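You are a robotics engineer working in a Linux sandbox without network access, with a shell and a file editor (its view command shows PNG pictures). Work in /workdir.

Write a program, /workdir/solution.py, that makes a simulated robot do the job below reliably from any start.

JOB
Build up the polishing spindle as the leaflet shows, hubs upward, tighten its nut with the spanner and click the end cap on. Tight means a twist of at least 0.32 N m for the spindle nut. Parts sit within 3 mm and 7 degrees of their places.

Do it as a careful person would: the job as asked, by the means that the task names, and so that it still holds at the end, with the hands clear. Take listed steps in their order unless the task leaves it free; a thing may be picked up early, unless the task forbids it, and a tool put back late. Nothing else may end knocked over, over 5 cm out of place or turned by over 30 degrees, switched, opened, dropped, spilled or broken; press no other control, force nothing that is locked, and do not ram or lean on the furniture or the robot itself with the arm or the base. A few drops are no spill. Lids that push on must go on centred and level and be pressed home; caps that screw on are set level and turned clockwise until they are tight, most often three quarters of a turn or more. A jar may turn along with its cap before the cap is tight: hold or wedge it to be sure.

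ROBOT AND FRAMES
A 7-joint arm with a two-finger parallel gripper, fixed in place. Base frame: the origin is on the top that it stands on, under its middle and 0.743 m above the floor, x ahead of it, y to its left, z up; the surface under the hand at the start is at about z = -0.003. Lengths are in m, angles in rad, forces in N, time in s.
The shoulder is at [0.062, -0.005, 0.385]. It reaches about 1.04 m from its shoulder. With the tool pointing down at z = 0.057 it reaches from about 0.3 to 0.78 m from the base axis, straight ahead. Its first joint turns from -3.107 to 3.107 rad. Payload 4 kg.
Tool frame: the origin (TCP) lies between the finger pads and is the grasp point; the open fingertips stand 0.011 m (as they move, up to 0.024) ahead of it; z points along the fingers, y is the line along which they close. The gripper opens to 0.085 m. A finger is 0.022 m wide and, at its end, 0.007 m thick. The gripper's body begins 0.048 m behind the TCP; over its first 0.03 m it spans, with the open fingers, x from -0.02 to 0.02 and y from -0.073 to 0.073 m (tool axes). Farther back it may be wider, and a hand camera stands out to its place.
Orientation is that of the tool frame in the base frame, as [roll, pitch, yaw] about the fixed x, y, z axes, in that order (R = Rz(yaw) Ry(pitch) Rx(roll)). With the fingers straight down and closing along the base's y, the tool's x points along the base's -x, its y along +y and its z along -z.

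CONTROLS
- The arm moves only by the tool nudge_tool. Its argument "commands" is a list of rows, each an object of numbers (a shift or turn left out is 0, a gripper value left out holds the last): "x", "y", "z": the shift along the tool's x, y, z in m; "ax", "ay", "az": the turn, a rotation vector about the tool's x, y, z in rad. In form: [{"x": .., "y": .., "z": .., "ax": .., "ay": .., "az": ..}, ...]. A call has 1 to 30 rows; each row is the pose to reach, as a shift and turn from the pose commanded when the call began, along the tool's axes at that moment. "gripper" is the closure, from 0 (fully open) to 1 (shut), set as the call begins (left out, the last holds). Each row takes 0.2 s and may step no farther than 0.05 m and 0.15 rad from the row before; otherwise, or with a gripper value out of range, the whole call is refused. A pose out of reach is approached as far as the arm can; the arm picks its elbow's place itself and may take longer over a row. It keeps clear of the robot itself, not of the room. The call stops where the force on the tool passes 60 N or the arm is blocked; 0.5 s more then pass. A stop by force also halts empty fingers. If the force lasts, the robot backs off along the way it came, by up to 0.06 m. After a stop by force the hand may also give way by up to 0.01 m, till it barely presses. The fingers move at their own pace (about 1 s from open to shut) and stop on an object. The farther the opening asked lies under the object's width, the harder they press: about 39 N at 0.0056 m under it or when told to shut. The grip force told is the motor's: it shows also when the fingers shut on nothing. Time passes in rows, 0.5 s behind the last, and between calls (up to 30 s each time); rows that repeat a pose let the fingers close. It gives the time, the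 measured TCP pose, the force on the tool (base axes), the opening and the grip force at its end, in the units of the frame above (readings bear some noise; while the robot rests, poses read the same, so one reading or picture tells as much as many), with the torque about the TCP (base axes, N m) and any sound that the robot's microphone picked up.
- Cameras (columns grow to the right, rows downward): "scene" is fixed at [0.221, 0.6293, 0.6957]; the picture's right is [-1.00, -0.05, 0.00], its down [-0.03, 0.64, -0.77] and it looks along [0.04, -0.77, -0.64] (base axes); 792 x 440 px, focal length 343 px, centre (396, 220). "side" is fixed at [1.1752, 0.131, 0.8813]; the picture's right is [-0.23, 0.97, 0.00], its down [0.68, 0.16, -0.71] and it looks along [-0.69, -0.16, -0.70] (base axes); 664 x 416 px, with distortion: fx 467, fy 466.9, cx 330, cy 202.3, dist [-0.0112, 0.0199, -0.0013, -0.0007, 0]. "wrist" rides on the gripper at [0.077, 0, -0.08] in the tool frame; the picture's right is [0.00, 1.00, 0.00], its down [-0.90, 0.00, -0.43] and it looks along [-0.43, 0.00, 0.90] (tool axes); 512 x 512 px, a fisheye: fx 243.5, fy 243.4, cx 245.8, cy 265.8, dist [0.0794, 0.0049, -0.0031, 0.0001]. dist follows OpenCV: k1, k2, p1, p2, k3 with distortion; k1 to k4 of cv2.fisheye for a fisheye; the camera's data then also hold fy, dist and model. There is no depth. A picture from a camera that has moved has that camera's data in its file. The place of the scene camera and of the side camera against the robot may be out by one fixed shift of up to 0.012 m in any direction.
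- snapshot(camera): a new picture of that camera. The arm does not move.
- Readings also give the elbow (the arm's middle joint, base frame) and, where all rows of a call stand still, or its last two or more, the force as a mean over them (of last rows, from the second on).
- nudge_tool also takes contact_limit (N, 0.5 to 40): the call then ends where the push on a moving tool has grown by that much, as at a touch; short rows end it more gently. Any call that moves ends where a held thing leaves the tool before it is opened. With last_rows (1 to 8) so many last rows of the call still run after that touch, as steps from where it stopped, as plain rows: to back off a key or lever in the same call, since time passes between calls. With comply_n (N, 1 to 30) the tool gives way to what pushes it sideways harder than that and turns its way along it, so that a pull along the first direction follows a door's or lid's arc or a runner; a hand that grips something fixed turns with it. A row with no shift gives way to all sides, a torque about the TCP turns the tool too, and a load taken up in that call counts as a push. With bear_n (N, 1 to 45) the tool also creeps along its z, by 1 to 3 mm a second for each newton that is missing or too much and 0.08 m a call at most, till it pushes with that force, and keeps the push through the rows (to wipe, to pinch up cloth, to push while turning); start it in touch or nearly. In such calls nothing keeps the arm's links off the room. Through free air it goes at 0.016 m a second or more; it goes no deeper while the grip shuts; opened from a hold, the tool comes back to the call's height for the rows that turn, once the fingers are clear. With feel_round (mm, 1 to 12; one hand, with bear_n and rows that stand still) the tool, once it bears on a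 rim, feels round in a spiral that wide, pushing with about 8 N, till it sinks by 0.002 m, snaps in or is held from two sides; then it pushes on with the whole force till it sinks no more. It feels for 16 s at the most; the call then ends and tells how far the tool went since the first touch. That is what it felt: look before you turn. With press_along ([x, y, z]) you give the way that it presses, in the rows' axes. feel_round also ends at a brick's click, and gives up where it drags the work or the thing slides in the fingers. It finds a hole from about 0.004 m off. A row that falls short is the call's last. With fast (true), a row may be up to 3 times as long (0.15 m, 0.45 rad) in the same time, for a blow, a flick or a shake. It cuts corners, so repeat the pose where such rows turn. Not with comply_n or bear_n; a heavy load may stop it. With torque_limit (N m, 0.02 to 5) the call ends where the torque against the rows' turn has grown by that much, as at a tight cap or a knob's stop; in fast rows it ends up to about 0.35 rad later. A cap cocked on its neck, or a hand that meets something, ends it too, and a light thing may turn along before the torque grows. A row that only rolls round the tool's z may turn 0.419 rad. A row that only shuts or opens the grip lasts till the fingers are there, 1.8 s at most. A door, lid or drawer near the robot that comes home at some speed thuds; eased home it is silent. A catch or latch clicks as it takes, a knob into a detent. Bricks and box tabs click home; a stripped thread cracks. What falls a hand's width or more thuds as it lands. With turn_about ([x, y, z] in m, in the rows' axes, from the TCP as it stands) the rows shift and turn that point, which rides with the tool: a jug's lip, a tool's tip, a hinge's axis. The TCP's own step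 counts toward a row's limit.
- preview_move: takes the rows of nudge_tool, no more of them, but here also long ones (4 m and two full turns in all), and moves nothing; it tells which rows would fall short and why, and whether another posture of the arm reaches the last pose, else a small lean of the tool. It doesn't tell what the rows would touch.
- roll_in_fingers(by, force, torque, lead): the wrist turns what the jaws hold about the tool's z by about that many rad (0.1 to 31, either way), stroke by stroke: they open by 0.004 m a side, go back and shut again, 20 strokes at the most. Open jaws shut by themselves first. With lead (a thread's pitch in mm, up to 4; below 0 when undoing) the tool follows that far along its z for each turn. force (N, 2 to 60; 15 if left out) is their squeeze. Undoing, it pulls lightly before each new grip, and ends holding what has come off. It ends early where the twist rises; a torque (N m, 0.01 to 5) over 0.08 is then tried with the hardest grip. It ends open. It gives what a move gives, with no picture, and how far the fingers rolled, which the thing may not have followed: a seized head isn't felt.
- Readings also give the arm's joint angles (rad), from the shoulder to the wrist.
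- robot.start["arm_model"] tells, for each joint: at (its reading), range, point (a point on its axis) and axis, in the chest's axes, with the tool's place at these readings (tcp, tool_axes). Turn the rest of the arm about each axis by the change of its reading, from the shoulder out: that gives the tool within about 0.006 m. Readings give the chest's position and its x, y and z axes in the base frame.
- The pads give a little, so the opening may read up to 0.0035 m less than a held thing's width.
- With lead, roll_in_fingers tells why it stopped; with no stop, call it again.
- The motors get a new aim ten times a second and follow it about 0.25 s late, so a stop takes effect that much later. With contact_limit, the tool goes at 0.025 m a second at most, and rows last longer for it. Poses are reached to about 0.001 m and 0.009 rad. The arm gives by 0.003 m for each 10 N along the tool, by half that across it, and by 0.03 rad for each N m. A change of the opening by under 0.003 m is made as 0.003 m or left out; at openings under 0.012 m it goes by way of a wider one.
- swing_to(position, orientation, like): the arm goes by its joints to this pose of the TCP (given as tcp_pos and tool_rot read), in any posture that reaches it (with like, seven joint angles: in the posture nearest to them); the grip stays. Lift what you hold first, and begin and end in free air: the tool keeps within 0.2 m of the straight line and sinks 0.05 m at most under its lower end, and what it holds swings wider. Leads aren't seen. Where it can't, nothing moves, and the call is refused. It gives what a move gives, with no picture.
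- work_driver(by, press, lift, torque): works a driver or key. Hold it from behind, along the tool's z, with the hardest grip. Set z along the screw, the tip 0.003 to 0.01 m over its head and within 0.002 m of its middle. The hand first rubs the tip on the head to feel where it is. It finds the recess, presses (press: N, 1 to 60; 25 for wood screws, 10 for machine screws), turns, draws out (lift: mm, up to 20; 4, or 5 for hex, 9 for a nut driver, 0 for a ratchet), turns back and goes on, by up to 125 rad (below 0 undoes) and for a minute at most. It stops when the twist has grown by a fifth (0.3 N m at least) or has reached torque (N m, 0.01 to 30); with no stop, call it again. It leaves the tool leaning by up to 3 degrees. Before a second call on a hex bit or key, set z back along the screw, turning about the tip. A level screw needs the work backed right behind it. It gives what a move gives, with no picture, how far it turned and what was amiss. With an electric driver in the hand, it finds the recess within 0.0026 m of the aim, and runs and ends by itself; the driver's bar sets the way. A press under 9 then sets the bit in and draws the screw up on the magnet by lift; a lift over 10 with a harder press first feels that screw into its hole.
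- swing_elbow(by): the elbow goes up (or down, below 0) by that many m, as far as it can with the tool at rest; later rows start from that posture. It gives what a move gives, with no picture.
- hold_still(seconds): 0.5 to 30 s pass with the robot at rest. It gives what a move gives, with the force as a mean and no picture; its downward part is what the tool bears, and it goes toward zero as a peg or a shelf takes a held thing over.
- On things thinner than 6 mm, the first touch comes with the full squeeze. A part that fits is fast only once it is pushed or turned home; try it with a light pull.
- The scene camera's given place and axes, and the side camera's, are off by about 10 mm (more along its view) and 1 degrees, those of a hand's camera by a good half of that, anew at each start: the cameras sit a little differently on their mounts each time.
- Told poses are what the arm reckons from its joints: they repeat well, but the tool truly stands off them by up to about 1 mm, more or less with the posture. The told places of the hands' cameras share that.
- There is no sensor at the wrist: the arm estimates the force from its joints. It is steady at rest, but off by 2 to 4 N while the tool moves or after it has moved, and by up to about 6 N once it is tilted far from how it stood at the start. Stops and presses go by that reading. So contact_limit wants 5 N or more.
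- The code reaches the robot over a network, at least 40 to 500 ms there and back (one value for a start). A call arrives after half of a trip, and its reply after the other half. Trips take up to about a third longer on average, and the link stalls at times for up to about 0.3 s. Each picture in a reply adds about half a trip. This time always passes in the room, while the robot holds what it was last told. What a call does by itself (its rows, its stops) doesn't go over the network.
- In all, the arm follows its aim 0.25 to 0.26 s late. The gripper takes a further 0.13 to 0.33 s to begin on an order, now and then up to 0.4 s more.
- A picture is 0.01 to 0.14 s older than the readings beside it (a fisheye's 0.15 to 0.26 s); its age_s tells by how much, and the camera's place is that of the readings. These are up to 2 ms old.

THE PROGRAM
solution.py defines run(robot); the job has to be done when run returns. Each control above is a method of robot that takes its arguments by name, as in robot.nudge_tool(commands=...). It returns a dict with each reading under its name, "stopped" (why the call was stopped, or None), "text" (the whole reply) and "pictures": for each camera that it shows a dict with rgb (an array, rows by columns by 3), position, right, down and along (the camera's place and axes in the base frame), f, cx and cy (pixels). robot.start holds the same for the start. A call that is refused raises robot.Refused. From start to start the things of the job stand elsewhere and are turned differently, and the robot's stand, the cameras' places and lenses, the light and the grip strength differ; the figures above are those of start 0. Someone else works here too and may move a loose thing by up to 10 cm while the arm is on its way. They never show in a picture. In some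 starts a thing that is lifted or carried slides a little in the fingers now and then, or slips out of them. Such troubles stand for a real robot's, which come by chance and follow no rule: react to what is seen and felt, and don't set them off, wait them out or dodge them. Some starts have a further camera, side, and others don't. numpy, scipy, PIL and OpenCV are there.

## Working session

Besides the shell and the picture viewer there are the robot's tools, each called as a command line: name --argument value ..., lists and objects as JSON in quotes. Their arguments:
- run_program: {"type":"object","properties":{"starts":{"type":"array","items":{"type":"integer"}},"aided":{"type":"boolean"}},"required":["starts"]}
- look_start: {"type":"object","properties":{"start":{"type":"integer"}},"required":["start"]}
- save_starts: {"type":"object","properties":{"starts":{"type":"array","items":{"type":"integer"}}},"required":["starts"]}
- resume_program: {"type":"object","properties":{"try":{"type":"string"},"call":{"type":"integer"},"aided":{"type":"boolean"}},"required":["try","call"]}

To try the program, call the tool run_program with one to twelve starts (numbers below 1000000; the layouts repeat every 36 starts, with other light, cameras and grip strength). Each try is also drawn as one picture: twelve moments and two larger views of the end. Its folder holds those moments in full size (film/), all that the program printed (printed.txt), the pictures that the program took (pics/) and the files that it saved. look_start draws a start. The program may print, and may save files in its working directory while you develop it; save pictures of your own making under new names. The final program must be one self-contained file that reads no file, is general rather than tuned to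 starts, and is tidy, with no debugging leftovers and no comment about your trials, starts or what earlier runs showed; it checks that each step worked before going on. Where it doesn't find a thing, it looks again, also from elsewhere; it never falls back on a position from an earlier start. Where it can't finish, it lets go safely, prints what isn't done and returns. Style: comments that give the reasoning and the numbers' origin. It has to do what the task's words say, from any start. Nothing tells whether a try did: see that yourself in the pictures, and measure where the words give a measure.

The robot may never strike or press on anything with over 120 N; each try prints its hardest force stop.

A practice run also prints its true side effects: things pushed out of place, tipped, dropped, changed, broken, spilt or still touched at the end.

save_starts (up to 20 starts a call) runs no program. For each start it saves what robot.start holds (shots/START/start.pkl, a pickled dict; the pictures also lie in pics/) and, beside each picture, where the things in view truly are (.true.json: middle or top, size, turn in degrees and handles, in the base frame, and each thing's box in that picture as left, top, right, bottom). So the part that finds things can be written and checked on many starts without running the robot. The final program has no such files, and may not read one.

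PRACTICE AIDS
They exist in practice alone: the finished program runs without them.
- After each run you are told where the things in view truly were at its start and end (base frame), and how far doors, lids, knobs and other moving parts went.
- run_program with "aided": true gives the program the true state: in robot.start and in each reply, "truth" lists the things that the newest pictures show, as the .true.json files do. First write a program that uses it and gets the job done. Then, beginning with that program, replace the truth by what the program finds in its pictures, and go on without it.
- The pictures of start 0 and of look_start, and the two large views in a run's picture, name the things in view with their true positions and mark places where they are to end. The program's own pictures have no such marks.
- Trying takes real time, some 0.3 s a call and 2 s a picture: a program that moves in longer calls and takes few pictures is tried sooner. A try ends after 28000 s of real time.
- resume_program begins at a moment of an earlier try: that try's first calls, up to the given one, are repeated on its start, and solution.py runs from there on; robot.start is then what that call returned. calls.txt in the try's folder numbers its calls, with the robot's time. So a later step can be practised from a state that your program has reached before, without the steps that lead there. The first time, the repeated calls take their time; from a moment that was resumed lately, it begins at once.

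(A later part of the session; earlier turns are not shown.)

```bash
cd /workdir; cat src/70_spanner.py src/80_job.py
```

```text
# ---------------------------------------------------------------- the spanner

# The rise of the twist that counts as tight. Readings are off by up to 0.6 N m (4 N on a lever
# of 0.1 m, and the torque's own error), which leaves more than the 0.32 N m asked for.
TIGHT = 1.0
# Places of the slot against the nut: clear of the tip, in sight of the nut, just off it, and on it.
CLEAR, BEFORE, OFF, ON = np.array([[-0.05, 0, 0.06], [-0.045, 0, 0.012], [-0.028, 0, 0], [-0.002, 0, 0]])
# Grips of the handle: headings against the ring's bearing, leans, and places along it.
WORKING_GRIPS = ([np.pi], [0.3, 0.5, 0.7, 0.85], [BALANCE, 0.004, 0.016])
ANY_GRIPS = ([0, np.pi], [0.0, 0.4, 0.8], [-0.05, BALANCE, 0.03, 0.07])
HANDLE_WIDTH, AJAR = 0.018, 0.036      # the jaws' opening on the handle and round it


class SpannerHand:
    """Takes the spanner up and lays it down. In the hand, its open end points the way the camera looks.

    While it is held, slot and axes tell its pose in tool axes, and gripped holds the same as they
    were at first, after the point between the pads. side is -1 if it has been turned over."""

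    def __init__(self, arm, room, eyes):
        self.arm, self.room, self.eyes = arm, room, eyes
        self.held = False
        self.gripped = self.slot = self.axes = self.side = None
        self.rest_shift = np.zeros(3)       # how far the rest has been moved

    @property
    def middle(self):
        return self.slot - self.axes @ (SLOT * [1, self.side, 1])

    def slot_axes(self, side):
        return self.axes @ about(2, np.pi + side * SLOT_ANGLE)

    def balls(self):
        x = np.linspace(-0.1, 0.1, 11)
        return np.column_stack([self.middle + np.outer(x, self.axes[:, 0]), np.where(x < -0.07, 0.024, 0.017)])

    def follow_slot(self):
        """Look how the spanner has tipped or slid between the pads. Gives the picture."""
        arm, view = self.arm, self.eyes.picture()
        pivot, first_slot, first_axes = self.gripped
        for reach in (0.015, 0.003):
            fits = []
            for side in (1, -1):
                axes = arm.axes @ self.slot_axes(side)
                way = arm.place + arm.axes @ self.slot - view.place
                outline = tuple(points @ axes.T for points in head_outline())
                fits += [(view.match(view.place + far * way, outline, reach), far * length(way), side) for far in (1, 0.94, 1.06)]
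            match, distance, side = max(fits, key=lambda fit: quality(fit[0]))
            if quality(match) < 0.35:
                raise Trouble("the spanner has shifted in the fingers")
            self.side = side
            self.slot = (view.place + view.ray(match.pixel) * distance / match.size - arm.place) @ arm.axes
            # Being held at its balance, it sinks as a whole; it tips only when its end is pushed up.
            sunk = min((self.slot - first_slot) @ first_axes[:, 2], 0) * first_axes[:, 2]
            old, new = first_slot - pivot, self.slot - sunk - pivot
            self.axes = turn(np.cross(old, new) / (old @ new)) @ first_axes
        return view

    def check_place(self, lying):
        if quality(self.eyes.picture().match(lying.middle, handle_outline(lying.way), 0.005)) < 0.35:
            raise Trouble("the spanner is not where it was seen")

    def handle_grips(self, lying, choices):
        """Places and axes of the tool for these grips, the points of the handle that they take, and their costs."""
        headings, leans, along = (a.ravel() for a in np.meshgrid(*choices))
        R = hand_axes(lying.way + headings, leans)
        points = lying.middle + np.outer(along, level(lying.way))
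        # The fingertips reach 8 mm under the handle's middle, which is still over the rest's spine.
        depth = min(0.008, lying.middle[2] - self.room.z)
        p = points - depth * UP - turned(R, pad_point(leans, HANDLE_WIDTH))
        return p, R, points, 5 * np.abs(leans - 0.42) + 40 * np.abs(along - BALANCE)

    def bar_grips(self):
        """Places and axes of the tool for gripping an end of one of the rest's crossbars."""
        rest = self.room.rest
        sides, bars, leans = (a.ravel() for a in np.meshgrid([1, -1], [BAR, -BAR], [0.7, 0.9]))
        headings = rest.way + sides * np.pi / 2
        R = hand_axes(headings, leans)
        return (at_height(rest.middle, self.room.z + 0.002) + np.outer(bars, level(rest.way))
                - (BAR_END - 0.002) * level(headings) - turned(R, pad_point(leans, BAR_WIDTH))), R

    def grips(self, lying):
        """Plans for the working grip, and the places, axes, ways out and points of the handle that they index."""
        room = self.room
        p, R, points, cost = self.handle_grips(lying, WORKING_GRIPS)
        out = 0.02 * UP - 0.03 * R[:, :, 2]
        plans = room.plans(self.arm.joints, [(p + share * out, R) for share in (1, 0.5, 0)],
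                           hand_balls(AJAR) + [0, 0, 0, 0.006], room.solids(room.spanner), cost)
        return plans, list(zip(p, R, out, points))

    # -------- sliding it over the bench

    def slide(self, shifts, with_rest):
        """Slide the spanner by one of these shifts: on its rest, or else by any place of its handle."""
        arm, room, lying = self.arm, self.room, self.room.spanner
        p, R = self.bar_grips() if with_rest else self.handle_grips(lying, ANY_GRIPS)[:2]
        grip, shift = (a.ravel() for a in np.indices((len(p), len(shifts))))
        p, R, shifts = p[grip], R[grip], np.array(shifts)[shift]
        out = 0.03 * (UP - R[:, :, 2])
        poses = [(place, R) for place in (p + out, p, p + shifts / 2, p + shifts, p + shifts + out)]
        cost = 5 * length(shifts) + 20 * apart(p, lying.middle)
        arm.jaws(AJAR)
        index = travel(arm, room, room.plans(arm.joints, poses, hand_balls(AJAR), room.solids(lying), cost)).index
        p, R, out, shift = p[index], R[index], out[index], shifts[index]
        self.check_place(lying)
        arm.line(p + 0.5 * out, R)
        arm.line(p, step=0.003, contact_limit=7)
        arm.jaws(0)
        gripped = abs(arm.opening - (BAR_WIDTH if with_rest else HANDLE_WIDTH)) < 0.004
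        try:
            if gripped:
                arm.shift(shift + 0.002 * UP, step=0.005, contact_limit=15)
        finally:
            shift = at_height(arm.place - p, 0) * gripped
            room.spanner = lying._replace(middle=lying.middle + shift)
            if with_rest:
                room.rest, self.rest_shift = room.rest._replace(middle=room.rest.middle + shift), self.rest_shift + shift
        arm.jaws(AJAR)
        arm.shift(out)
        if not gripped:
            raise Trouble("the fingers did not get a hold to slide the spanner by")

    def bring_into_reach(self):
        """Slide the spanner over bare bench to where it is easy to grip."""
        room, lying = self.room, self.room.spanner
        with_rest = room.on_rest(lying)
        half = 0.035 if with_rest else 0.018
        footprint = box_of_balls((-0.125, 0.125), (-half, half), (0, 0), 0.018) + [0, 0, 0, 0.005]

        def cost_of_grip(shift):
            way = lying.middle + np.linspace(0, shift, 12)
            balls = placed(footprint, way, about(2, lying.way)[None]).reshape(-1, 1, 4)
            # It may touch things where it lies, but must move away from them.
            overlap = np.maximum(-gaps(balls, room.solids(lying)), 0).reshape(len(way), -1).sum(1)
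            if np.diff(overlap).max() > 0.002 or overlap[-1] > 0 or room.inside_bench(way[-1]) < 0.07:
                return np.inf
            return min([plan.cost for plan in self.grips(lying._replace(middle=way[-1]))[0]], default=np.inf)

        shifts = np.vstack([circle(radius, 24)[0] for radius in np.linspace(0.06, 0.31, 6)])
        costs = np.array([cost_of_grip(shift) for shift in shifts])
        if np.isinf(costs).all():
            raise Trouble("the spanner cannot be brought into reach")
        self.slide(shifts[costs < max(4, costs.min() + 1)], with_rest)

    def return_rest(self):
        """Slide the rest back to where it stood, if it had to be moved; a little short, as room is scarce there."""
        if length(self.rest_shift) > 0.02:
            self.eyes.find_spanner()
            self.slide([self.rest_shift * (0.008 / length(self.rest_shift) - 1)], True)
        if length(self.rest_shift) > 0.02:
            raise Trouble("the rest did not slide all the way")

    # -------- up and down

    def ways_down(self, p, R):
        """Plans and poses from free air to just over a pose in which the spanner lies. Its end may
        be under the stand's plate, so that the way has a level stretch."""
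        room = self.room
        shifts = np.vstack([np.zeros(3)] + [circle(radius, 12)[0] for radius in (0.04, 0.08, 0.12, 0.16)])
        poses = [(p + share * shifts + height * UP, np.tile(R, (len(shifts), 1, 1))) for share, height in
                 ((1, 0.16), (1, 0.125), (1, 0.09), (1, 0.055), (1, 0.02), (0.6, 0.02), (0.3, 0.02), (0, 0.02))]
        # The spanner has room where it lay, even if its outline of balls has not.
        lack = max(0.004 - room.hand_gap(*poses[-1], self.balls(), room.solids())[0], 0)
        balls = np.vstack([hand_balls(0.02), self.balls() - [0, 0, 0, lack]])
        cost = 10 * length(shifts) + 20 * np.maximum(0.04 - room.inside_bench(p + shifts), 0)
        return room.plans(self.arm.joints, poses, balls, room.solids(), cost, haste=1), poses

    def take(self):
        arm, room = self.arm, self.room
        self.eyes.find_spanner()
        if not self.grips(room.spanner)[0]:
            self.bring_into_reach()
            self.eyes.find_spanner()
        lying = room.spanner
        plans, choices = self.grips(lying)
        arm.jaws(AJAR)
        p, R, out, point = choices[travel(arm, room, plans).index]
        self.check_place(lying)

        arm.line(p + 0.018 * UP, R)
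        # Sight does not tell its height, so the other one is tried as well.
        for rise in (0, (ON_BENCH + ON_REST) - 2 * (lying.middle[2] - room.z)):
            arm.line(p + rise * UP, R, step=0.003, contact_limit=8)
            arm.jaws(0)
            if abs(arm.opening - HANDLE_WIDTH) < 0.004:
                break
            arm.jaws(AJAR)
        else:
            arm.line(p + out, R)
            raise Trouble("the fingers did not get hold of the spanner")
        self.held, room.spanner = True, None
        self.side, self.axes = 1, R.T @ about(2, lying.way)
        self.slot = (lying.middle - p) @ R + self.axes @ SLOT
        self.gripped = ((point - p) @ R, self.slot, self.axes)
        plans, poses = self.ways_down(p, R)
        if not plans:
            raise Trouble("there is no room to lift the spanner")
        for places, _ in (poses[-1], poses[4], poses[0]):
            arm.line(places[plans[0].index], R, step=0.012)

    def lay_down(self):
        """Lay the spanner on its rest, which bears it as well a little askew or toward the ring.
        If there is no way to that, a bare place will do."""
        arm, room, rest = self.arm, self.room, self.room.rest
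        places = [rest._replace(middle=rest.middle + give * level(rest.way), way=rest.way + skew)
                  for skew in (0, 0.12, -0.12) for give in (0, 0.01, 0.02)]
        places += [rest._replace(middle=spot + ON_BENCH * UP, way=bearing(-spot) + skew)
                   for spot in room.free_spots(rest.middle, 0.15)[:3] for skew in (0, 1, -1)]
        for lying in places:
            R = about(2, lying.way) @ self.axes.T
            p = lying.middle - R @ self.middle
            plans, poses = self.ways_down(p, R)
            if plans:
                break
        index = travel(arm, room, plans, self.balls()).index
        arm.line(poses[4][0][index], R, step=0.012)
        arm.line(poses[-1][0][index], step=0.005, contact_limit=12)
        arm.line(p - 0.004 * UP, R, step=0.003, contact_limit=7)
        arm.jaws(AJAR)
        self.held, room.spanner = False, lying
        arm.shift(0.02 * UP)
        arm.shift(-0.04 * R[:, 2])

    def is_away(self):
        self.eyes.find_spanner()
        return self.room.on_rest(self.room.spanner)

    def put_away(self):
        if not self.held:
            if self.is_away():
                return
            self.take()
        self.follow_slot()
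        self.lay_down()
        if not self.is_away():
            raise Trouble("it does not lie on its rest")


class Tightener(SpannerHand):
    """Works on the nut with the spanner's open end."""

    def __init__(self, arm, room, eyes):
        super().__init__(arm, room, eyes)
        self.tight = False
        self.nut_top = self.corner = None       # corner is the bearing of one of its corners

    def see_nut(self, view, near):
        """Find the nut's place, and that corner whose bearing is nearest to a given one."""
        top = self.room.spindle + NUT_TOP * UP
        match, flat = match_seated_nut(view, top)
        self.nut_top = view.on_level(match.pixel, top[2])
        self.corner = near + wrap(flat + np.pi / 6 - near, np.pi / 3)

    def at_nut(self, direction, offset, skew=0.0):
        """The tool's pose with the slot opening in a direction, at an offset (in its own axes) from
        the nut, and then turned by skew about the tip of its right jaw."""
        axes = self.slot_axes(self.side)
        R = about(2, direction + skew) @ axes.T
        # The jaws pass 2 mm over the washer.
        tip = self.nut_top - 0.0035 * UP + about(2, direction) @ (offset + JAW_TIP)
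        return tip - R @ (self.slot + axes @ JAW_TIP), R

    def face_nut(self):
        """Bring the slot before one of the nut's corners and look at both. Gives the angle that
        the arm has room to pull through."""
        arm, room = self.arm, self.room
        for _ in range(3):
            self.nut_top = room.spindle + NUT_TOP * UP
            corners, pulls = (a.ravel() for a in np.meshgrid(self.corner + np.arange(6) * np.pi / 3, [0.7, 0.45, 0.25]))
            poses = [self.at_nut(corners, CLEAR)]
            poses += [self.at_nut(corners + angle, ON) for angle in (0.5, 0, -0.6 * pulls, -pulls - 0.15)]
            cost = 3 * np.max([room.fall_risk(p) for p, _ in poses], 0) - 4 * pulls
            plans = room.plans(arm.joints, poses, hand_balls(arm.opening), room.solids(), cost, haste=1)
            index = travel(arm, room, plans, self.balls()).index
            self.follow_slot()
            arm.line(*self.at_nut(corners[index], BEFORE), step=0.01)
            self.see_nut(self.follow_slot(), corners[index])
            if abs(self.corner - corners[index]) < 0.15:
                break
        return pulls[index]

    def engage(self):
        """The slot has less play than the arm has error. So it comes in askew, lays the leading
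        jaw's tip against its flat and swings straight, which takes the other jaw past its corner."""
        mouth = -0.015      # the tip is then 2.5 mm past the nut's corner
        self.arm.line(*self.at_nut(self.corner, OFF, 0.35), step=0.008)
        way = [([x, -0.003, 0], 0.35) for x in np.linspace(OFF[0], mouth, 6)]
        way += [([mouth, y, 0], 0.35) for y in np.linspace(-0.002, 0.002, 5)]
        way += [([mouth, 0.002, 0], skew) for skew in np.linspace(0.35, 0, 10)]
        way += [([mouth + 0.002, 0.001, 0], 0)] * 2
        # A wiggle lets it slide home though the nut's angle is known only to 3 degrees.
        way += [([x, 0, 0], 0.06 * np.sin(n)) for n, x in enumerate(np.linspace(mouth + 0.002, ON[0], 20))]
        return self.arm.through([self.at_nut(self.corner, *step) for step in way], contact_limit=14)

    def twist(self):
        """What the tool feels, as a torque about the spindle."""
        return np.cross(self.arm.place - self.nut_top, self.arm.force)[2] + self.arm.reply["ft_torque"][2]

    def stroke(self):
        """Put the open end on the nut, pull clockwise until it is tight, and come off again."""
        arm, pull = self.arm, self.face_nut()
        going, twists = self.engage(), [self.twist()]
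        while going and not self.tight and 0.02 * len(twists) < pull:
            self.corner -= 0.02
            going = arm.line(*self.at_nut(self.corner, ON), rest=2)
            self.tight = self.twist() - np.median(twists) > TIGHT
            twists.append(self.twist())
        if len(twists) > 2:     # eased back first, to free the jaws
            self.corner += 0.05
            arm.line(*self.at_nut(self.corner, ON), rest=1)
        for offset in (OFF, CLEAR):
            arm.line(*self.at_nut(self.corner, offset), step=0.005)

    def tighten(self):
        if self.tight:
            return
        # A look at the nut beforehand spares carrying the spanner round it.
        self.see_nut(self.eyes.look(self.room.spindle + NUT_TOP * UP, 0.15, bearing(self.arm.axes[:, 0]), 0.45), 0)
        self.take()
        for _ in range(12):
            self.stroke()
            if self.tight:
                return
        raise Trouble("the spanner met no resistance")


# ---------------------------------------------------------------- the job

# Without a vital step, those after it cannot be done.
Step = namedtuple("Step", "name do tries vital", defaults=[True])


class Job:
    def __init__(self, robot):
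        self.arm = Arm(robot)
        self.room = Room(self.arm.kin)
        self.eyes = Eyes(self.arm, self.room)
        self.fitter = Fitter(self.arm, self.room, self.eyes)
        self.tightener = Tightener(self.arm, self.room, self.eyes)

    def steps(self):
        fitter, tightener = self.fitter, self.tightener
        return [Step("look the bench over", self.eyes.survey, 2),
                Step("measure the bench", self.measure, 4),
                *(Step(f"put on the {kind.name} (step {n})", lambda kind=kind: fitter.stack(kind), 8)
                  for n, kind in enumerate(STACK, 2)),
                Step("run the nut down", fitter.run_nut_down, 8),
                Step("tighten the nut", tightener.tighten, 12),
                Step("put the spanner back", tightener.put_away, 12, vital=False),
                Step("put the spanner's rest back", tightener.return_rest, 4, vital=False),
                Step("set the cap on the tip", fitter.set_cap, 8),
                Step("click the cap home", fitter.press_cap, 2)]

    def measure(self):
        self.fitter.feel_bench()
        self.eyes.calibrate(z_doubt=1e-5)
        self.eyes.find_spanner()
        self.room.rest = self.room.spanner

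    def recover(self, trouble):
        """Empty the hand; if something fell, see where it went."""
        if isinstance(trouble, Slipped):
            if self.tightener.held:
                self.room.spanner = self.room.rest._replace(middle=at_height(self.arm.place, self.room.z + ON_BENCH))
            self.fitter.held, self.tightener.held = None, False
            next(self.eyes.sweep([self.arm.place]), None)
        elif self.fitter.held:
            self.fitter.set_down()
        elif self.tightener.held:
            self.tightener.lay_down()

    def persist(self, step):
        """Tells whether the step worked in the end."""
        trouble = None
        for attempt in range(step.tries + 1):
            self.room.setbacks = attempt
            try:
                if trouble:
                    self.recover(trouble)
                if attempt < step.tries:
                    step.do()
                    return True
            except (Trouble, self.arm.robot.Refused) as error:
                print(f"Trying to {step.name}: {error}.")
                trouble = error
        return False

    def stand_clear(self):
        arm, room = self.arm, self.room
        try:
            if self.fitter.held or self.tightener.held:     # no way to its place: lower it where it is
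                arm.line(at_height(arm.aim, room.z), contact_limit=8)
            self.eyes.look(room.bench_middle, 0.55, bearing(arm.axes[:, 0]))
        except Trouble as trouble:
            print(f"The hand stays where it is: {trouble}.")


def run(robot):
    job = Job(robot)
    undone, stuck = [], False
    for step in job.steps():
        if stuck or not job.persist(step):
            undone.append(step.name)
            stuck = stuck or step.vital or job.tightener.held
    job.stand_clear()
    print(f"Not done: {'; '.join(undone)}." if undone else "The spindle is built up.")
```

```bash
cd /workdir; cat src/60_parts.py src/20_view.py
```

```text
# ---------------------------------------------------------------- handling the parts

HEADINGS = np.radians(np.arange(0, 360, 10))
# A part is led down the whole shaft, which clears the camera from a lean of 0.87 on.
# Beyond 1.05 the back of the hand would meet the bench.
THREADING_LEANS = (0.92, 1.0)
ANY_LEANS = (-0.25, 0.0, 0.3, 0.6, 0.85, 1.0)
ROOMY = 0.004       # the least room for the hand that covers the errors of sight and arm

# offset is the middle of the part's underside, in tool axes.
Held = namedtuple("Held", "kind offset lean")


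def pad_point(lean, width):
    """Where, in tool axes, the underside of a gripped part has its middle: level with the pads'
    lowest corner, and centred in the width that they have 5 mm above it."""
    t, h = np.maximum(np.abs(lean), 1e-6), 0.005
    front = np.minimum(h / np.tan(t), 0.022 * np.cos(t) - (h - 0.022 * np.sin(t)) * np.tan(t))
    ahead = (front - h * np.tan(t)) / 2
    return np.stack([np.where(lean < 0, -1, 1) * (ahead * np.cos(t) - 0.011), 0 * t,
                     fingertip(width) + ahead * np.sin(t)], -1)


class Fitter:
    """Takes parts from the bench to the spindle."""

    def __init__(self, arm, room, eyes):
        self.arm, self.room, self.eyes = arm, room, eyes
        self.held = None

    def back_off(self, distance=0.06):
        self.arm.shift(-distance * self.arm.aim_axes[:, 2])

    def point_at(self, spot, opening=0.0, shaft=True):
        """Bring the fingertips straight down to 25 mm over a spot."""
        arm, room = self.arm, self.room
        R = hand_axes(HEADINGS, 0 * HEADINGS)
        p = np.tile(spot + fingertip(opening) * UP, (len(R), 1))
        arm.jaws(opening)
        plans = room.plans(arm.joints, [(p + 0.025 * UP, R), (p, R)], hand_balls(opening), room.solids(shaft=shaft))
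        arm.line(p[0] + 0.025 * UP, R[travel(arm, room, plans).index])

    def feel_bench(self):
        """Sight gives the bench's height to 3 mm, a light touch to 0.5 mm."""
        arm, room = self.arm, self.room
        self.point_at(room.random.choice(room.free_spots(room.spindle)[:5]))
        missed = arm.shift(-0.035 * UP, step=0.002, contact_limit=6)
        z = arm.place[2] - fingertip(0)
        self.back_off()
        if missed or abs(z - room.z) > 0.006:
            self.eyes.note(self.eyes.picture())
            raise Trouble("the fingers did not meet the bench where it was seen")
        room.z = z

    # -------- picking up

    def grips(self, part, leans):
        """Plans for gripping a part, and the places, axes, leans and ways out that they index."""
        kind = part.kind
        headings = part.angle + np.pi / 2 + np.arange(6) * np.pi / 3 if kind is NUT else HEADINGS
        headings, leans = (a.ravel() for a in np.meshgrid(headings, leans))
        R = hand_axes(headings, leans)
        floor = part.place + (kind.rim_height if kind in WHEELS else 0) * UP
        p = floor - turned(R, pad_point(leans, 2 * kind.radius))
        out = 0.03 * (UP - R[:, :, 2])
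        plans = self.room.plans(self.arm.joints, [(p + share * out, R) for share in (1, 0.3, 0.02)],
                                hand_balls(2 * kind.radius + 0.011), self.room.solids(part))
        return plans, list(zip(p, R, leans, out))

    def has_hold(self, kind):
        """Whether the jaws stand at the part's width, less the pads' give."""
        return -0.0045 < self.arm.opening - 2 * kind.radius < 0.002

    def pick(self, part, leans):
        arm, room, eyes, kind = self.arm, self.room, self.eyes, part.kind
        width = 2 * kind.radius
        plans, choices = self.grips(part, leans)
        arm.jaws(width + 0.011)
        p, R, lean, out = choices[travel(arm, room, plans).index]

        # It may have been moved meanwhile, or have been mistaken from afar.
        view = eyes.picture()
        eyes.note(view)
        there = [other for other in room.parts if other.kind is kind and apart(other.place, part.place) < kind.radius]
        match, _ = match_part(view, kind, part.place + kind.height * UP, 0.006)
        if not there or quality(match) < 0.4:
            room.parts = [other for other in room.parts if other is not part]
            raise Trouble(f"the {kind.name} is not where it was seen")
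        place = there[0].place = at_height(view.on_level(match.pixel, room.z + kind.height), room.z)
        p = p + place - at_height(p + R @ pad_point(lean, width), room.z)
        if room.hand_gap(p[None] + 0.001 * UP, R[None], hand_balls(arm.opening), room.solids(there[0]))[0] < 0:
            raise Trouble(f"something lies in the way to the {kind.name}")

        # The fingertips find the floor by touch and close 1 mm above it; they advance as they close.
        arm.line(p + 0.3 * out, R)
        if arm.line(p + 0.012 * UP, step=0.005, contact_limit=8):
            arm.line(p - 0.008 * UP, step=0.0025, contact_limit=6)
        rise = arm.place[2] - p[2] + (fingertip(width) - fingertip(arm.opening)) * np.cos(lean)
        if -0.004 < rise < 0.016:       # after a fall, it may lie with one edge on something
            arm.line(p + (rise + 0.001) * UP, R)
            arm.jaws(width - 0.01)
        if not self.has_hold(kind):
            arm.jaws(width + 0.011)
            arm.line(p + out, R)
            room.parts.remove(there[0])
            eyes.note(eyes.picture())
            raise Trouble(f"the fingers did not get hold of the {kind.name}")
        room.parts.remove(there[0])
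        self.held = Held(kind, (place + max(rise, 0) * UP - arm.place) @ R * [1, 0, 1], lean)
        arm.through([(arm.aim + 0.012 * UP, R), (arm.aim + out / 2, R), (p + out, R)])

    def candidates(self, kind):
        """The parts of a kind that lie on the bench, looking for them if need be."""
        room = self.room

        def known(least):
            return [part for part in room.parts if part.kind is kind and part.score > least]

        if not known(SURE):
            for _ in self.eyes.sweep([part.place for part in room.parts if part.score <= SURE]):
                if known(SURE):
                    break
        if not known(0):
            raise Trouble(f"no {kind.name} is to be seen")
        return known(SURE) or known(0)

    def take(self, kind, leans):
        """Get a part of this kind into the hand, at one of these leans."""
        # The far ones go first, before the stack has grown into the arm's way.
        parts = sorted(self.candidates(kind), key=lambda part: -apart(part.place, self.arm.kin.shoulder))
        for part in parts:
            if any(plan.gap > ROOMY for plan in self.grips(part, leans)[0][:5]):
                return self.pick(part, leans)
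        # None has room for that grip: carry one to a bare place with any grip.
        part = max(parts, key=lambda part: max([plan.gap for plan in self.grips(part, ANY_LEANS)[0]], default=0))
        self.pick(part, ANY_LEANS)
        return self.pick(self.set_down(), leans)

    # -------- carrying

    def carry(self, above, down_to, shaft):
        """Bring the part's underside to a point, from where there is room to lower it to a height
        and to back off. Then look whether it has slid, and make up for that."""
        arm, room, (kind, offset, lean) = self.arm, self.room, self.held
        R = hand_axes(HEADINGS, lean + 0 * HEADINGS)
        top, low = above - R @ offset, at_height(above, down_to) - R @ offset
        poses = [(p, R) for p in (top, (top + low) / 2, low, low - 0.06 * R[:, :, 2])]
        rim = offset + circle(max(kind.rim - 0.01, 0), 12, 0.01)[0] @ R[0]
        plans = room.plans(arm.joints, poses, hand_balls(2 * kind.radius + 0.012), room.solids(shaft=shaft))
        index = travel(arm, room, plans, np.column_stack([rim, np.full(12, 0.01)])).index
        arm.line(top[index], R[index])

        view = self.eyes.picture()
        expected = arm.place + arm.axes @ offset + kind.height * UP
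        match, _ = match_part(view, kind, expected, 0.008)
        if quality(match) > 0.45 and lean > 0.5:      # with less lean the pads hide too much of it
            slide = (view.on_level(match.pixel, expected[2]) - expected) @ R[index] * [1, 0, 1]
            self.held = self.held._replace(offset=offset + slide)

    @property
    def underside(self):
        return self.arm.place + self.arm.axes @ self.held.offset

    def lead(self, point, R, **options):
        """Move the part's underside straight to a point."""
        return self.arm.line(point - R @ self.held.offset, R, **options)

    def let_go(self):
        self.arm.jaws(2 * self.held.kind.radius + 0.012)
        self.held = None
        self.back_off()

    def set_down(self):
        """Put the part on a bare place of the bench."""
        room = self.room
        spot = room.free_spots(self.arm.place)[0]
        self.carry(spot + 0.04 * UP, room.z, True)
        self.lead(spot - 0.005 * UP, self.arm.aim_axes, step=0.003, contact_limit=7)
        room.parts.append(Part(self.held.kind, spot, bearing(self.arm.axes[:, 1]), SURE + 0.01, 0.003))
        self.let_go()
        return room.parts[-1]

    def lower_onto_spindle(self, seat):
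        """Lead the part down over the tip until it stops; seat is the height where it should."""
        arm, room = self.arm, self.room
        tip = room.spindle + TIP * UP
        self.carry(tip + 0.02 * UP, seat, False)
        R = arm.aim_axes
        # If it stands on the tip or on the shaft's shoulder, try again a little to each side.
        for miss in np.vstack([np.zeros(3), circle(0.0015, 6)[0], circle(0.003, 10)[0]]):
            self.lead(tip + miss + 0.005 * UP, R, rest=1)
            self.lead(at_height(tip + miss, seat - 0.006), R, step=0.01, contact_limit=10)
            for _ in range(3):
                if seat + 0.003 < self.underside[2] < tip[2] - 0.005:     # it rubs: give way sideways
                    self.lead(at_height(self.underside, seat - 0.006), R, step=0.01, contact_limit=14, comply_n=4)
            if self.underside[2] < max(seat + 0.004, room.z + THREAD_TOP - 0.006):
                break
            self.lead(at_height(self.underside, tip[2] + 0.005), R, step=0.006)
        else:
            raise Trouble(f"the {self.held.kind.name} does not go over the spindle's tip")
        # The shaft has pushed the part toward where its axis truly is.
        room.spindle = room.spindle + 0.3 * at_height(self.underside - room.spindle, 0)

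    # -------- the leaflet's steps

    def height_on_spindle(self, kind):
        """How far above its seat the top part is seen, if it is of this kind."""
        eyes, room = self.eyes, self.room
        height = eyes.top_of_stack(eyes.picture(), kind)
        for change in (0.5, -1.5):
            if height is None or height > 0.004:
                view = eyes.look(at_height(room.spindle, room.stack_top), 0.2, bearing(self.arm.axes[:, 0]) + change, 0.9)
                height = eyes.top_of_stack(view, kind)
        return height

    def stack(self, kind):
        """Put the next part on the spindle."""
        room = self.room
        self.take(kind, THREADING_LEANS)
        try:
            self.lower_onto_spindle(room.stack_top)
            felt_home = abs(self.underside[2] - room.stack_top) < 0.003 and self.has_hold(kind)
        except Slipped:
            if apart(self.underside, room.spindle) > 0.005:
                raise
            felt_home = False       # it may have run down the shaft by itself
        self.let_go()
        if not felt_home and self.height_on_spindle(kind) is None:
            raise Slipped(f"the {kind.name} is not on the spindle")
        room.stack.append(kind)

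    def roll_nut(self, height):
        """Roll the nut down from this height over its seat until it just touches. Gives its new height."""
        arm, left, balks = self.arm, 2 * np.pi * height / PITCH, 0
        for _ in range(12):
            reply = arm.call("roll_in_fingers", by=31, lead=1000 * PITCH, torque=0.06)
            left -= reply["fingers rolled"]
            balks = balks + 1 if reply["fingers rolled"] < 1 else 0
            # Noise can feign so small a twist: an early stop counts only if it keeps coming.
            if reply["stopped"] and (left < 0 or balks == 3):
                break
        arm.jaws(0.04)
        self.back_off()
        height = self.height_on_spindle(NUT)
        if height is None:
            raise Slipped("the nut is not on the spindle")
        return height

    def run_nut_down(self):
        """Set the nut on the thread and roll it down with the fingers, leaving the rest to the spanner."""
        room = self.room
        self.take(NUT, [0.0])
        self.lower_onto_spindle(room.z + THREAD_TOP + 0.001)
        self.held = None
        height = self.roll_nut(room.z + THREAD_TOP - room.stack_top)
        for _ in range(2):
            if height > 0.004:
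                self.point_at(at_height(room.spindle, room.stack_top + height + 0.002), 0.04, shaft=False)
                self.arm.shift(-0.025 * UP, step=0.003, contact_limit=8)
                height = self.roll_nut(height)
        if height > 0.004:
            raise Trouble("the nut has not run down")
        room.stack.append(NUT)

    def set_cap(self):
        arm, room = self.arm, self.room
        self.take(CAP, [0.0])
        arm.snapped = False
        self.lower_onto_spindle(room.z + CAP_FOOT)
        self.let_go()
        room.stack.append(CAP)

    def press_cap(self):
        """Press on the cap's dome with the shut fingertips, harder and harder until it clicks."""
        arm = self.arm
        self.point_at(self.room.spindle + (CAP_FOOT + CAP.height) * UP, shaft=False)
        arm.shift(-0.035 * UP, step=0.002, contact_limit=8)
        for _ in range(14):
            if not arm.snapped and length(arm.force) < 48:      # push fits take 45 N at most
                arm.shift(-0.003 * UP, step=0.001, rest=2)
        self.back_off()
        if not arm.snapped:
            raise Trouble("no click was heard")


# ---------------------------------------------------------------- pictures

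def pixels(image, uv):
    """The image's values at (column, row) places of any shape."""
    flat = np.asarray(uv, np.float32).reshape(len(uv), -1, 2)
    values = cv2.remap(image, flat, None, cv2.INTER_LINEAR)
    return values.reshape(uv.shape[:-1] + image.shape[2:])


def vote(edge):
    """An edge's strength on a scale from 0 to 1, so that a few glints do not outweigh the rest."""
    return edge / (edge + 0.12)


class View:
    """A picture of the wrist camera.

    mount is the correction to the camera's told place (a shift and a rotation vector in its own
    axes). All views share the one array, so each calibration improves the older ones too.
    tint holds log brightness, log red/green and log green/blue, each less that of the bench's
    wood nearby, which takes out exposure, colour cast and uneven light."""

    def __init__(self, picture, mount):
        self.mount = mount
        self.told_place = np.array(picture["position"])
        self.told_axes = np.column_stack([picture[k] for k in ("right", "down", "along")])
        self.focal = np.array([picture["f"], picture["fy"]])
        self.centre = np.array([picture["cx"], picture["cy"]])
        self.dist = np.array(picture["dist"], float)
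        rgb = cv2.GaussianBlur(np.asarray(picture["rgb"], np.float32), (0, 0), 0.7)
        v, u = np.indices(rgb.shape[:2]) - self.centre[::-1, None, None]
        self.lit = (np.hypot(u, v) < 1.14 * self.focal[0]).astype(np.float32)
        # The open hand fills the picture from just below its middle, but for a gap.
        self.clear = self.lit * ((v < 25) | ((np.abs(u) < 55) & (v < 125)))

        log = np.log(rgb + 4)
        tint = np.dstack([log.mean(2), log[..., 0] - log[..., 1], log[..., 1] - log[..., 2]])
        smooth = cv2.GaussianBlur(tint, (0, 0), 1.2)
        # The finger links are a neutral grey; the wood is redder than they by this much.
        links = (v > 150) & (v < 215) & (np.abs(np.abs(u) - 135) < 30)
        hue = np.median(smooth[links], 0)[1:] + [0.145, 0.24]
        for width in (1.5, 1.0, 1.0):
            wood = (length((smooth[..., 1:] - hue) / [0.06, 0.09]) < width) & (self.lit > 0)
            if wood.sum() > 500:
                hue = np.median(smooth[wood], 0)[1:]
        usual = np.r_[np.median(tint[wood if wood.any() else links, 0]), hue].astype(np.float32)
        self.wood = wood.astype(np.float32)
        weight = cv2.blur(self.wood, (91, 91))[..., None] + 0.02
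        local = usual + cv2.blur((tint - usual) * self.wood[..., None], (91, 91)) / weight
        self.tint = tint - local
        even = rgb / np.exp(usual[0])
        self.slope_u = cv2.Scharr(even, -1, 1, 0, scale=1 / 32)
        self.slope_v = cv2.Scharr(even, -1, 0, 1, scale=1 / 32)

    @property
    def place(self):
        return self.told_place + self.told_axes @ self.mount[:3]

    @property
    def axes(self):
        return self.told_axes @ turn(self.mount[3:])

    def project(self, points):
        local = (points - self.place) @ self.axes
        off = length(local[..., :2]) + 1e-9
        angle = np.minimum(np.arctan2(off, local[..., 2]), 1.6)
        bent = angle * np.polyval(np.r_[self.dist[::-1], 1], angle ** 2)
        return self.centre + self.focal * local[..., :2] * (bent / off)[..., None]

    def ray(self, uv):
        flat = (np.asarray(uv, float) - self.centre) / self.focal
        angle = bent = length(flat) + 1e-9
        for _ in range(12):
            angle = bent / np.polyval(np.r_[self.dist[::-1], 1], angle ** 2)
        local = np.concatenate([flat * (np.sin(angle) / bent)[..., None], np.cos(angle)[..., None]], -1)
        return local @ self.axes.T

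    def on_level(self, uv, z):
        """Where the pixels' rays meet the level plane at height z."""
        ray = self.ray(uv)
        return self.place + ray * (z - self.place[2]) / np.minimum(ray[..., 2:], -1e-3)

    def pixel_size(self, points):
        """How much of a level surface at these points one pixel covers, at worst."""
        way = self.place - points
        return length(way) ** 2 / np.maximum(way[..., 2], 1e-3) / self.focal[0]

    def sees(self, points):
        return pixels(self.clear, self.project(np.atleast_2d(points))) > 0.5

    def likeness(self, tint, spread=None):
        """1 where a pixel has this tint, falling to 0 well before that of the wood."""
        if spread is None:
            spread = np.r_[0.35, 0.045 + 0.15 * (np.hypot(*tint[1:]) + np.abs(tint[1:]))]
        off = (self.tint - np.float32(tint)) / np.float32(spread)
        return np.exp(-0.5 * (off ** 2).sum(2)) * self.lit

    def edge(self, uv, normal):
        """How strongly the colour changes across the normals."""
        return length(pixels(self.slope_u, uv) * normal[..., :1] + pixels(self.slope_v, uv) * normal[..., 1:])

    def trace(self, centre, outline):
        """Pixels and normals of an outline: points about centre, and their tangents."""
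        points, tangents = outline
        uv = self.project(centre + points)
        along = self.project(centre + points + 1e-4 * tangents) - uv
        return uv, along[:, ::-1] * [1, -1] / length(along)[:, None]

    def match(self, centre, outline, reach):
        """Lay an outline on the picture's edges.

        It is tried at every shift within reach (m), then fitted to a fraction of a pixel.
        Gives centre's pixel, the size against the expected one, and the share that lies on edges."""
        middle, (uv, normal) = self.project(centre), self.trace(centre, outline)
        n = int(np.ceil(reach * self.focal[0] / length(centre - self.place)))
        shifts = np.mgrid[-n:n + 1, -n:n + 1].reshape(2, -1).T
        shift = shifts[vote(self.edge(uv + shifts[:, None], normal)).mean(1).argmax()]

        # On a small outline the search stays short, or it would jump to the next edge.
        span = np.clip(0.17 * length(uv - middle).max(), 1, 2)
        steps = np.linspace(-span, span, 17)
        rows = np.arange(len(uv))
        effect = np.column_stack([normal, ((uv - middle) * normal).sum(1)])
        fit = np.r_[shift, 0.0]
        for _ in range(2):
            now = uv + fit[:2] + fit[2] * (uv - middle)
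            profile = self.edge(now[:, None] + steps[:, None] * normal[:, None], normal[:, None])
            peak = profile.argmax(1)
            crest = np.maximum(profile - 0.75 * profile[rows, peak, None], 0) + 1e-9
            crest *= np.abs(steps - steps[peak, None]) <= 1
            found = (crest * steps).sum(1) / crest.sum(1)
            sure = np.minimum(profile[rows, peak] / 0.1, 1) ** 2 * (np.abs(steps[peak]) < span)
            change = np.zeros(3)
            for scatter in (1.5, 0.8, 0.5, 0.5):
                weight = sure / (1 + ((found - effect @ change) / scatter) ** 2)
                change = np.linalg.solve(effect.T * weight @ effect + np.diag([0.05, 0.05, 20]),
                                         effect.T * weight @ found)
            fit += change
        return Match(middle + fit[:2], 1 + fit[2], weight.mean())


Match = namedtuple("Match", "pixel size share")


def circle(radius, count=48, z=0.0):
    angles = np.arange(count) * 2 * np.pi / count
    return radius * level(angles) + z * UP, level(angles + np.pi / 2)


def hexagon(half_width, angle):
    """A nut's flats; angle is the bearing that one of them faces."""
    faces = np.repeat(angle + np.arange(6) * np.pi / 3, 6)
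    along = np.tile(np.linspace(-0.42, 0.42, 6), 6)[:, None]
    tangents = level(faces + np.pi / 2)
    return half_width * (level(faces) + along * tangents), tangents


def joined(*outlines):
    return tuple(np.vstack(side) for side in zip(*outlines))


def grid(centre, half, step, z):
    """A level square of points; rows run along y and columns along x."""
    ticks = np.arange(-int(half / step), int(half / step) + 1) * step
    x, y = np.meshgrid(centre[0] + ticks, centre[1] + ticks)
    return np.dstack([x, y, np.full_like(x, z)])


def ring_mean(image, inner, outer, step):
    """Mean of a top view over a ring about each of its points."""
    r = length(grid((0, 0), outer + step, step, 0))
    kernel = np.clip((outer - r) / step + 0.5, 0, 1) * np.clip((r - inner) / step + 0.5, 0, 1)
    return cv2.filter2D(image, -1, kernel / kernel.sum())
```

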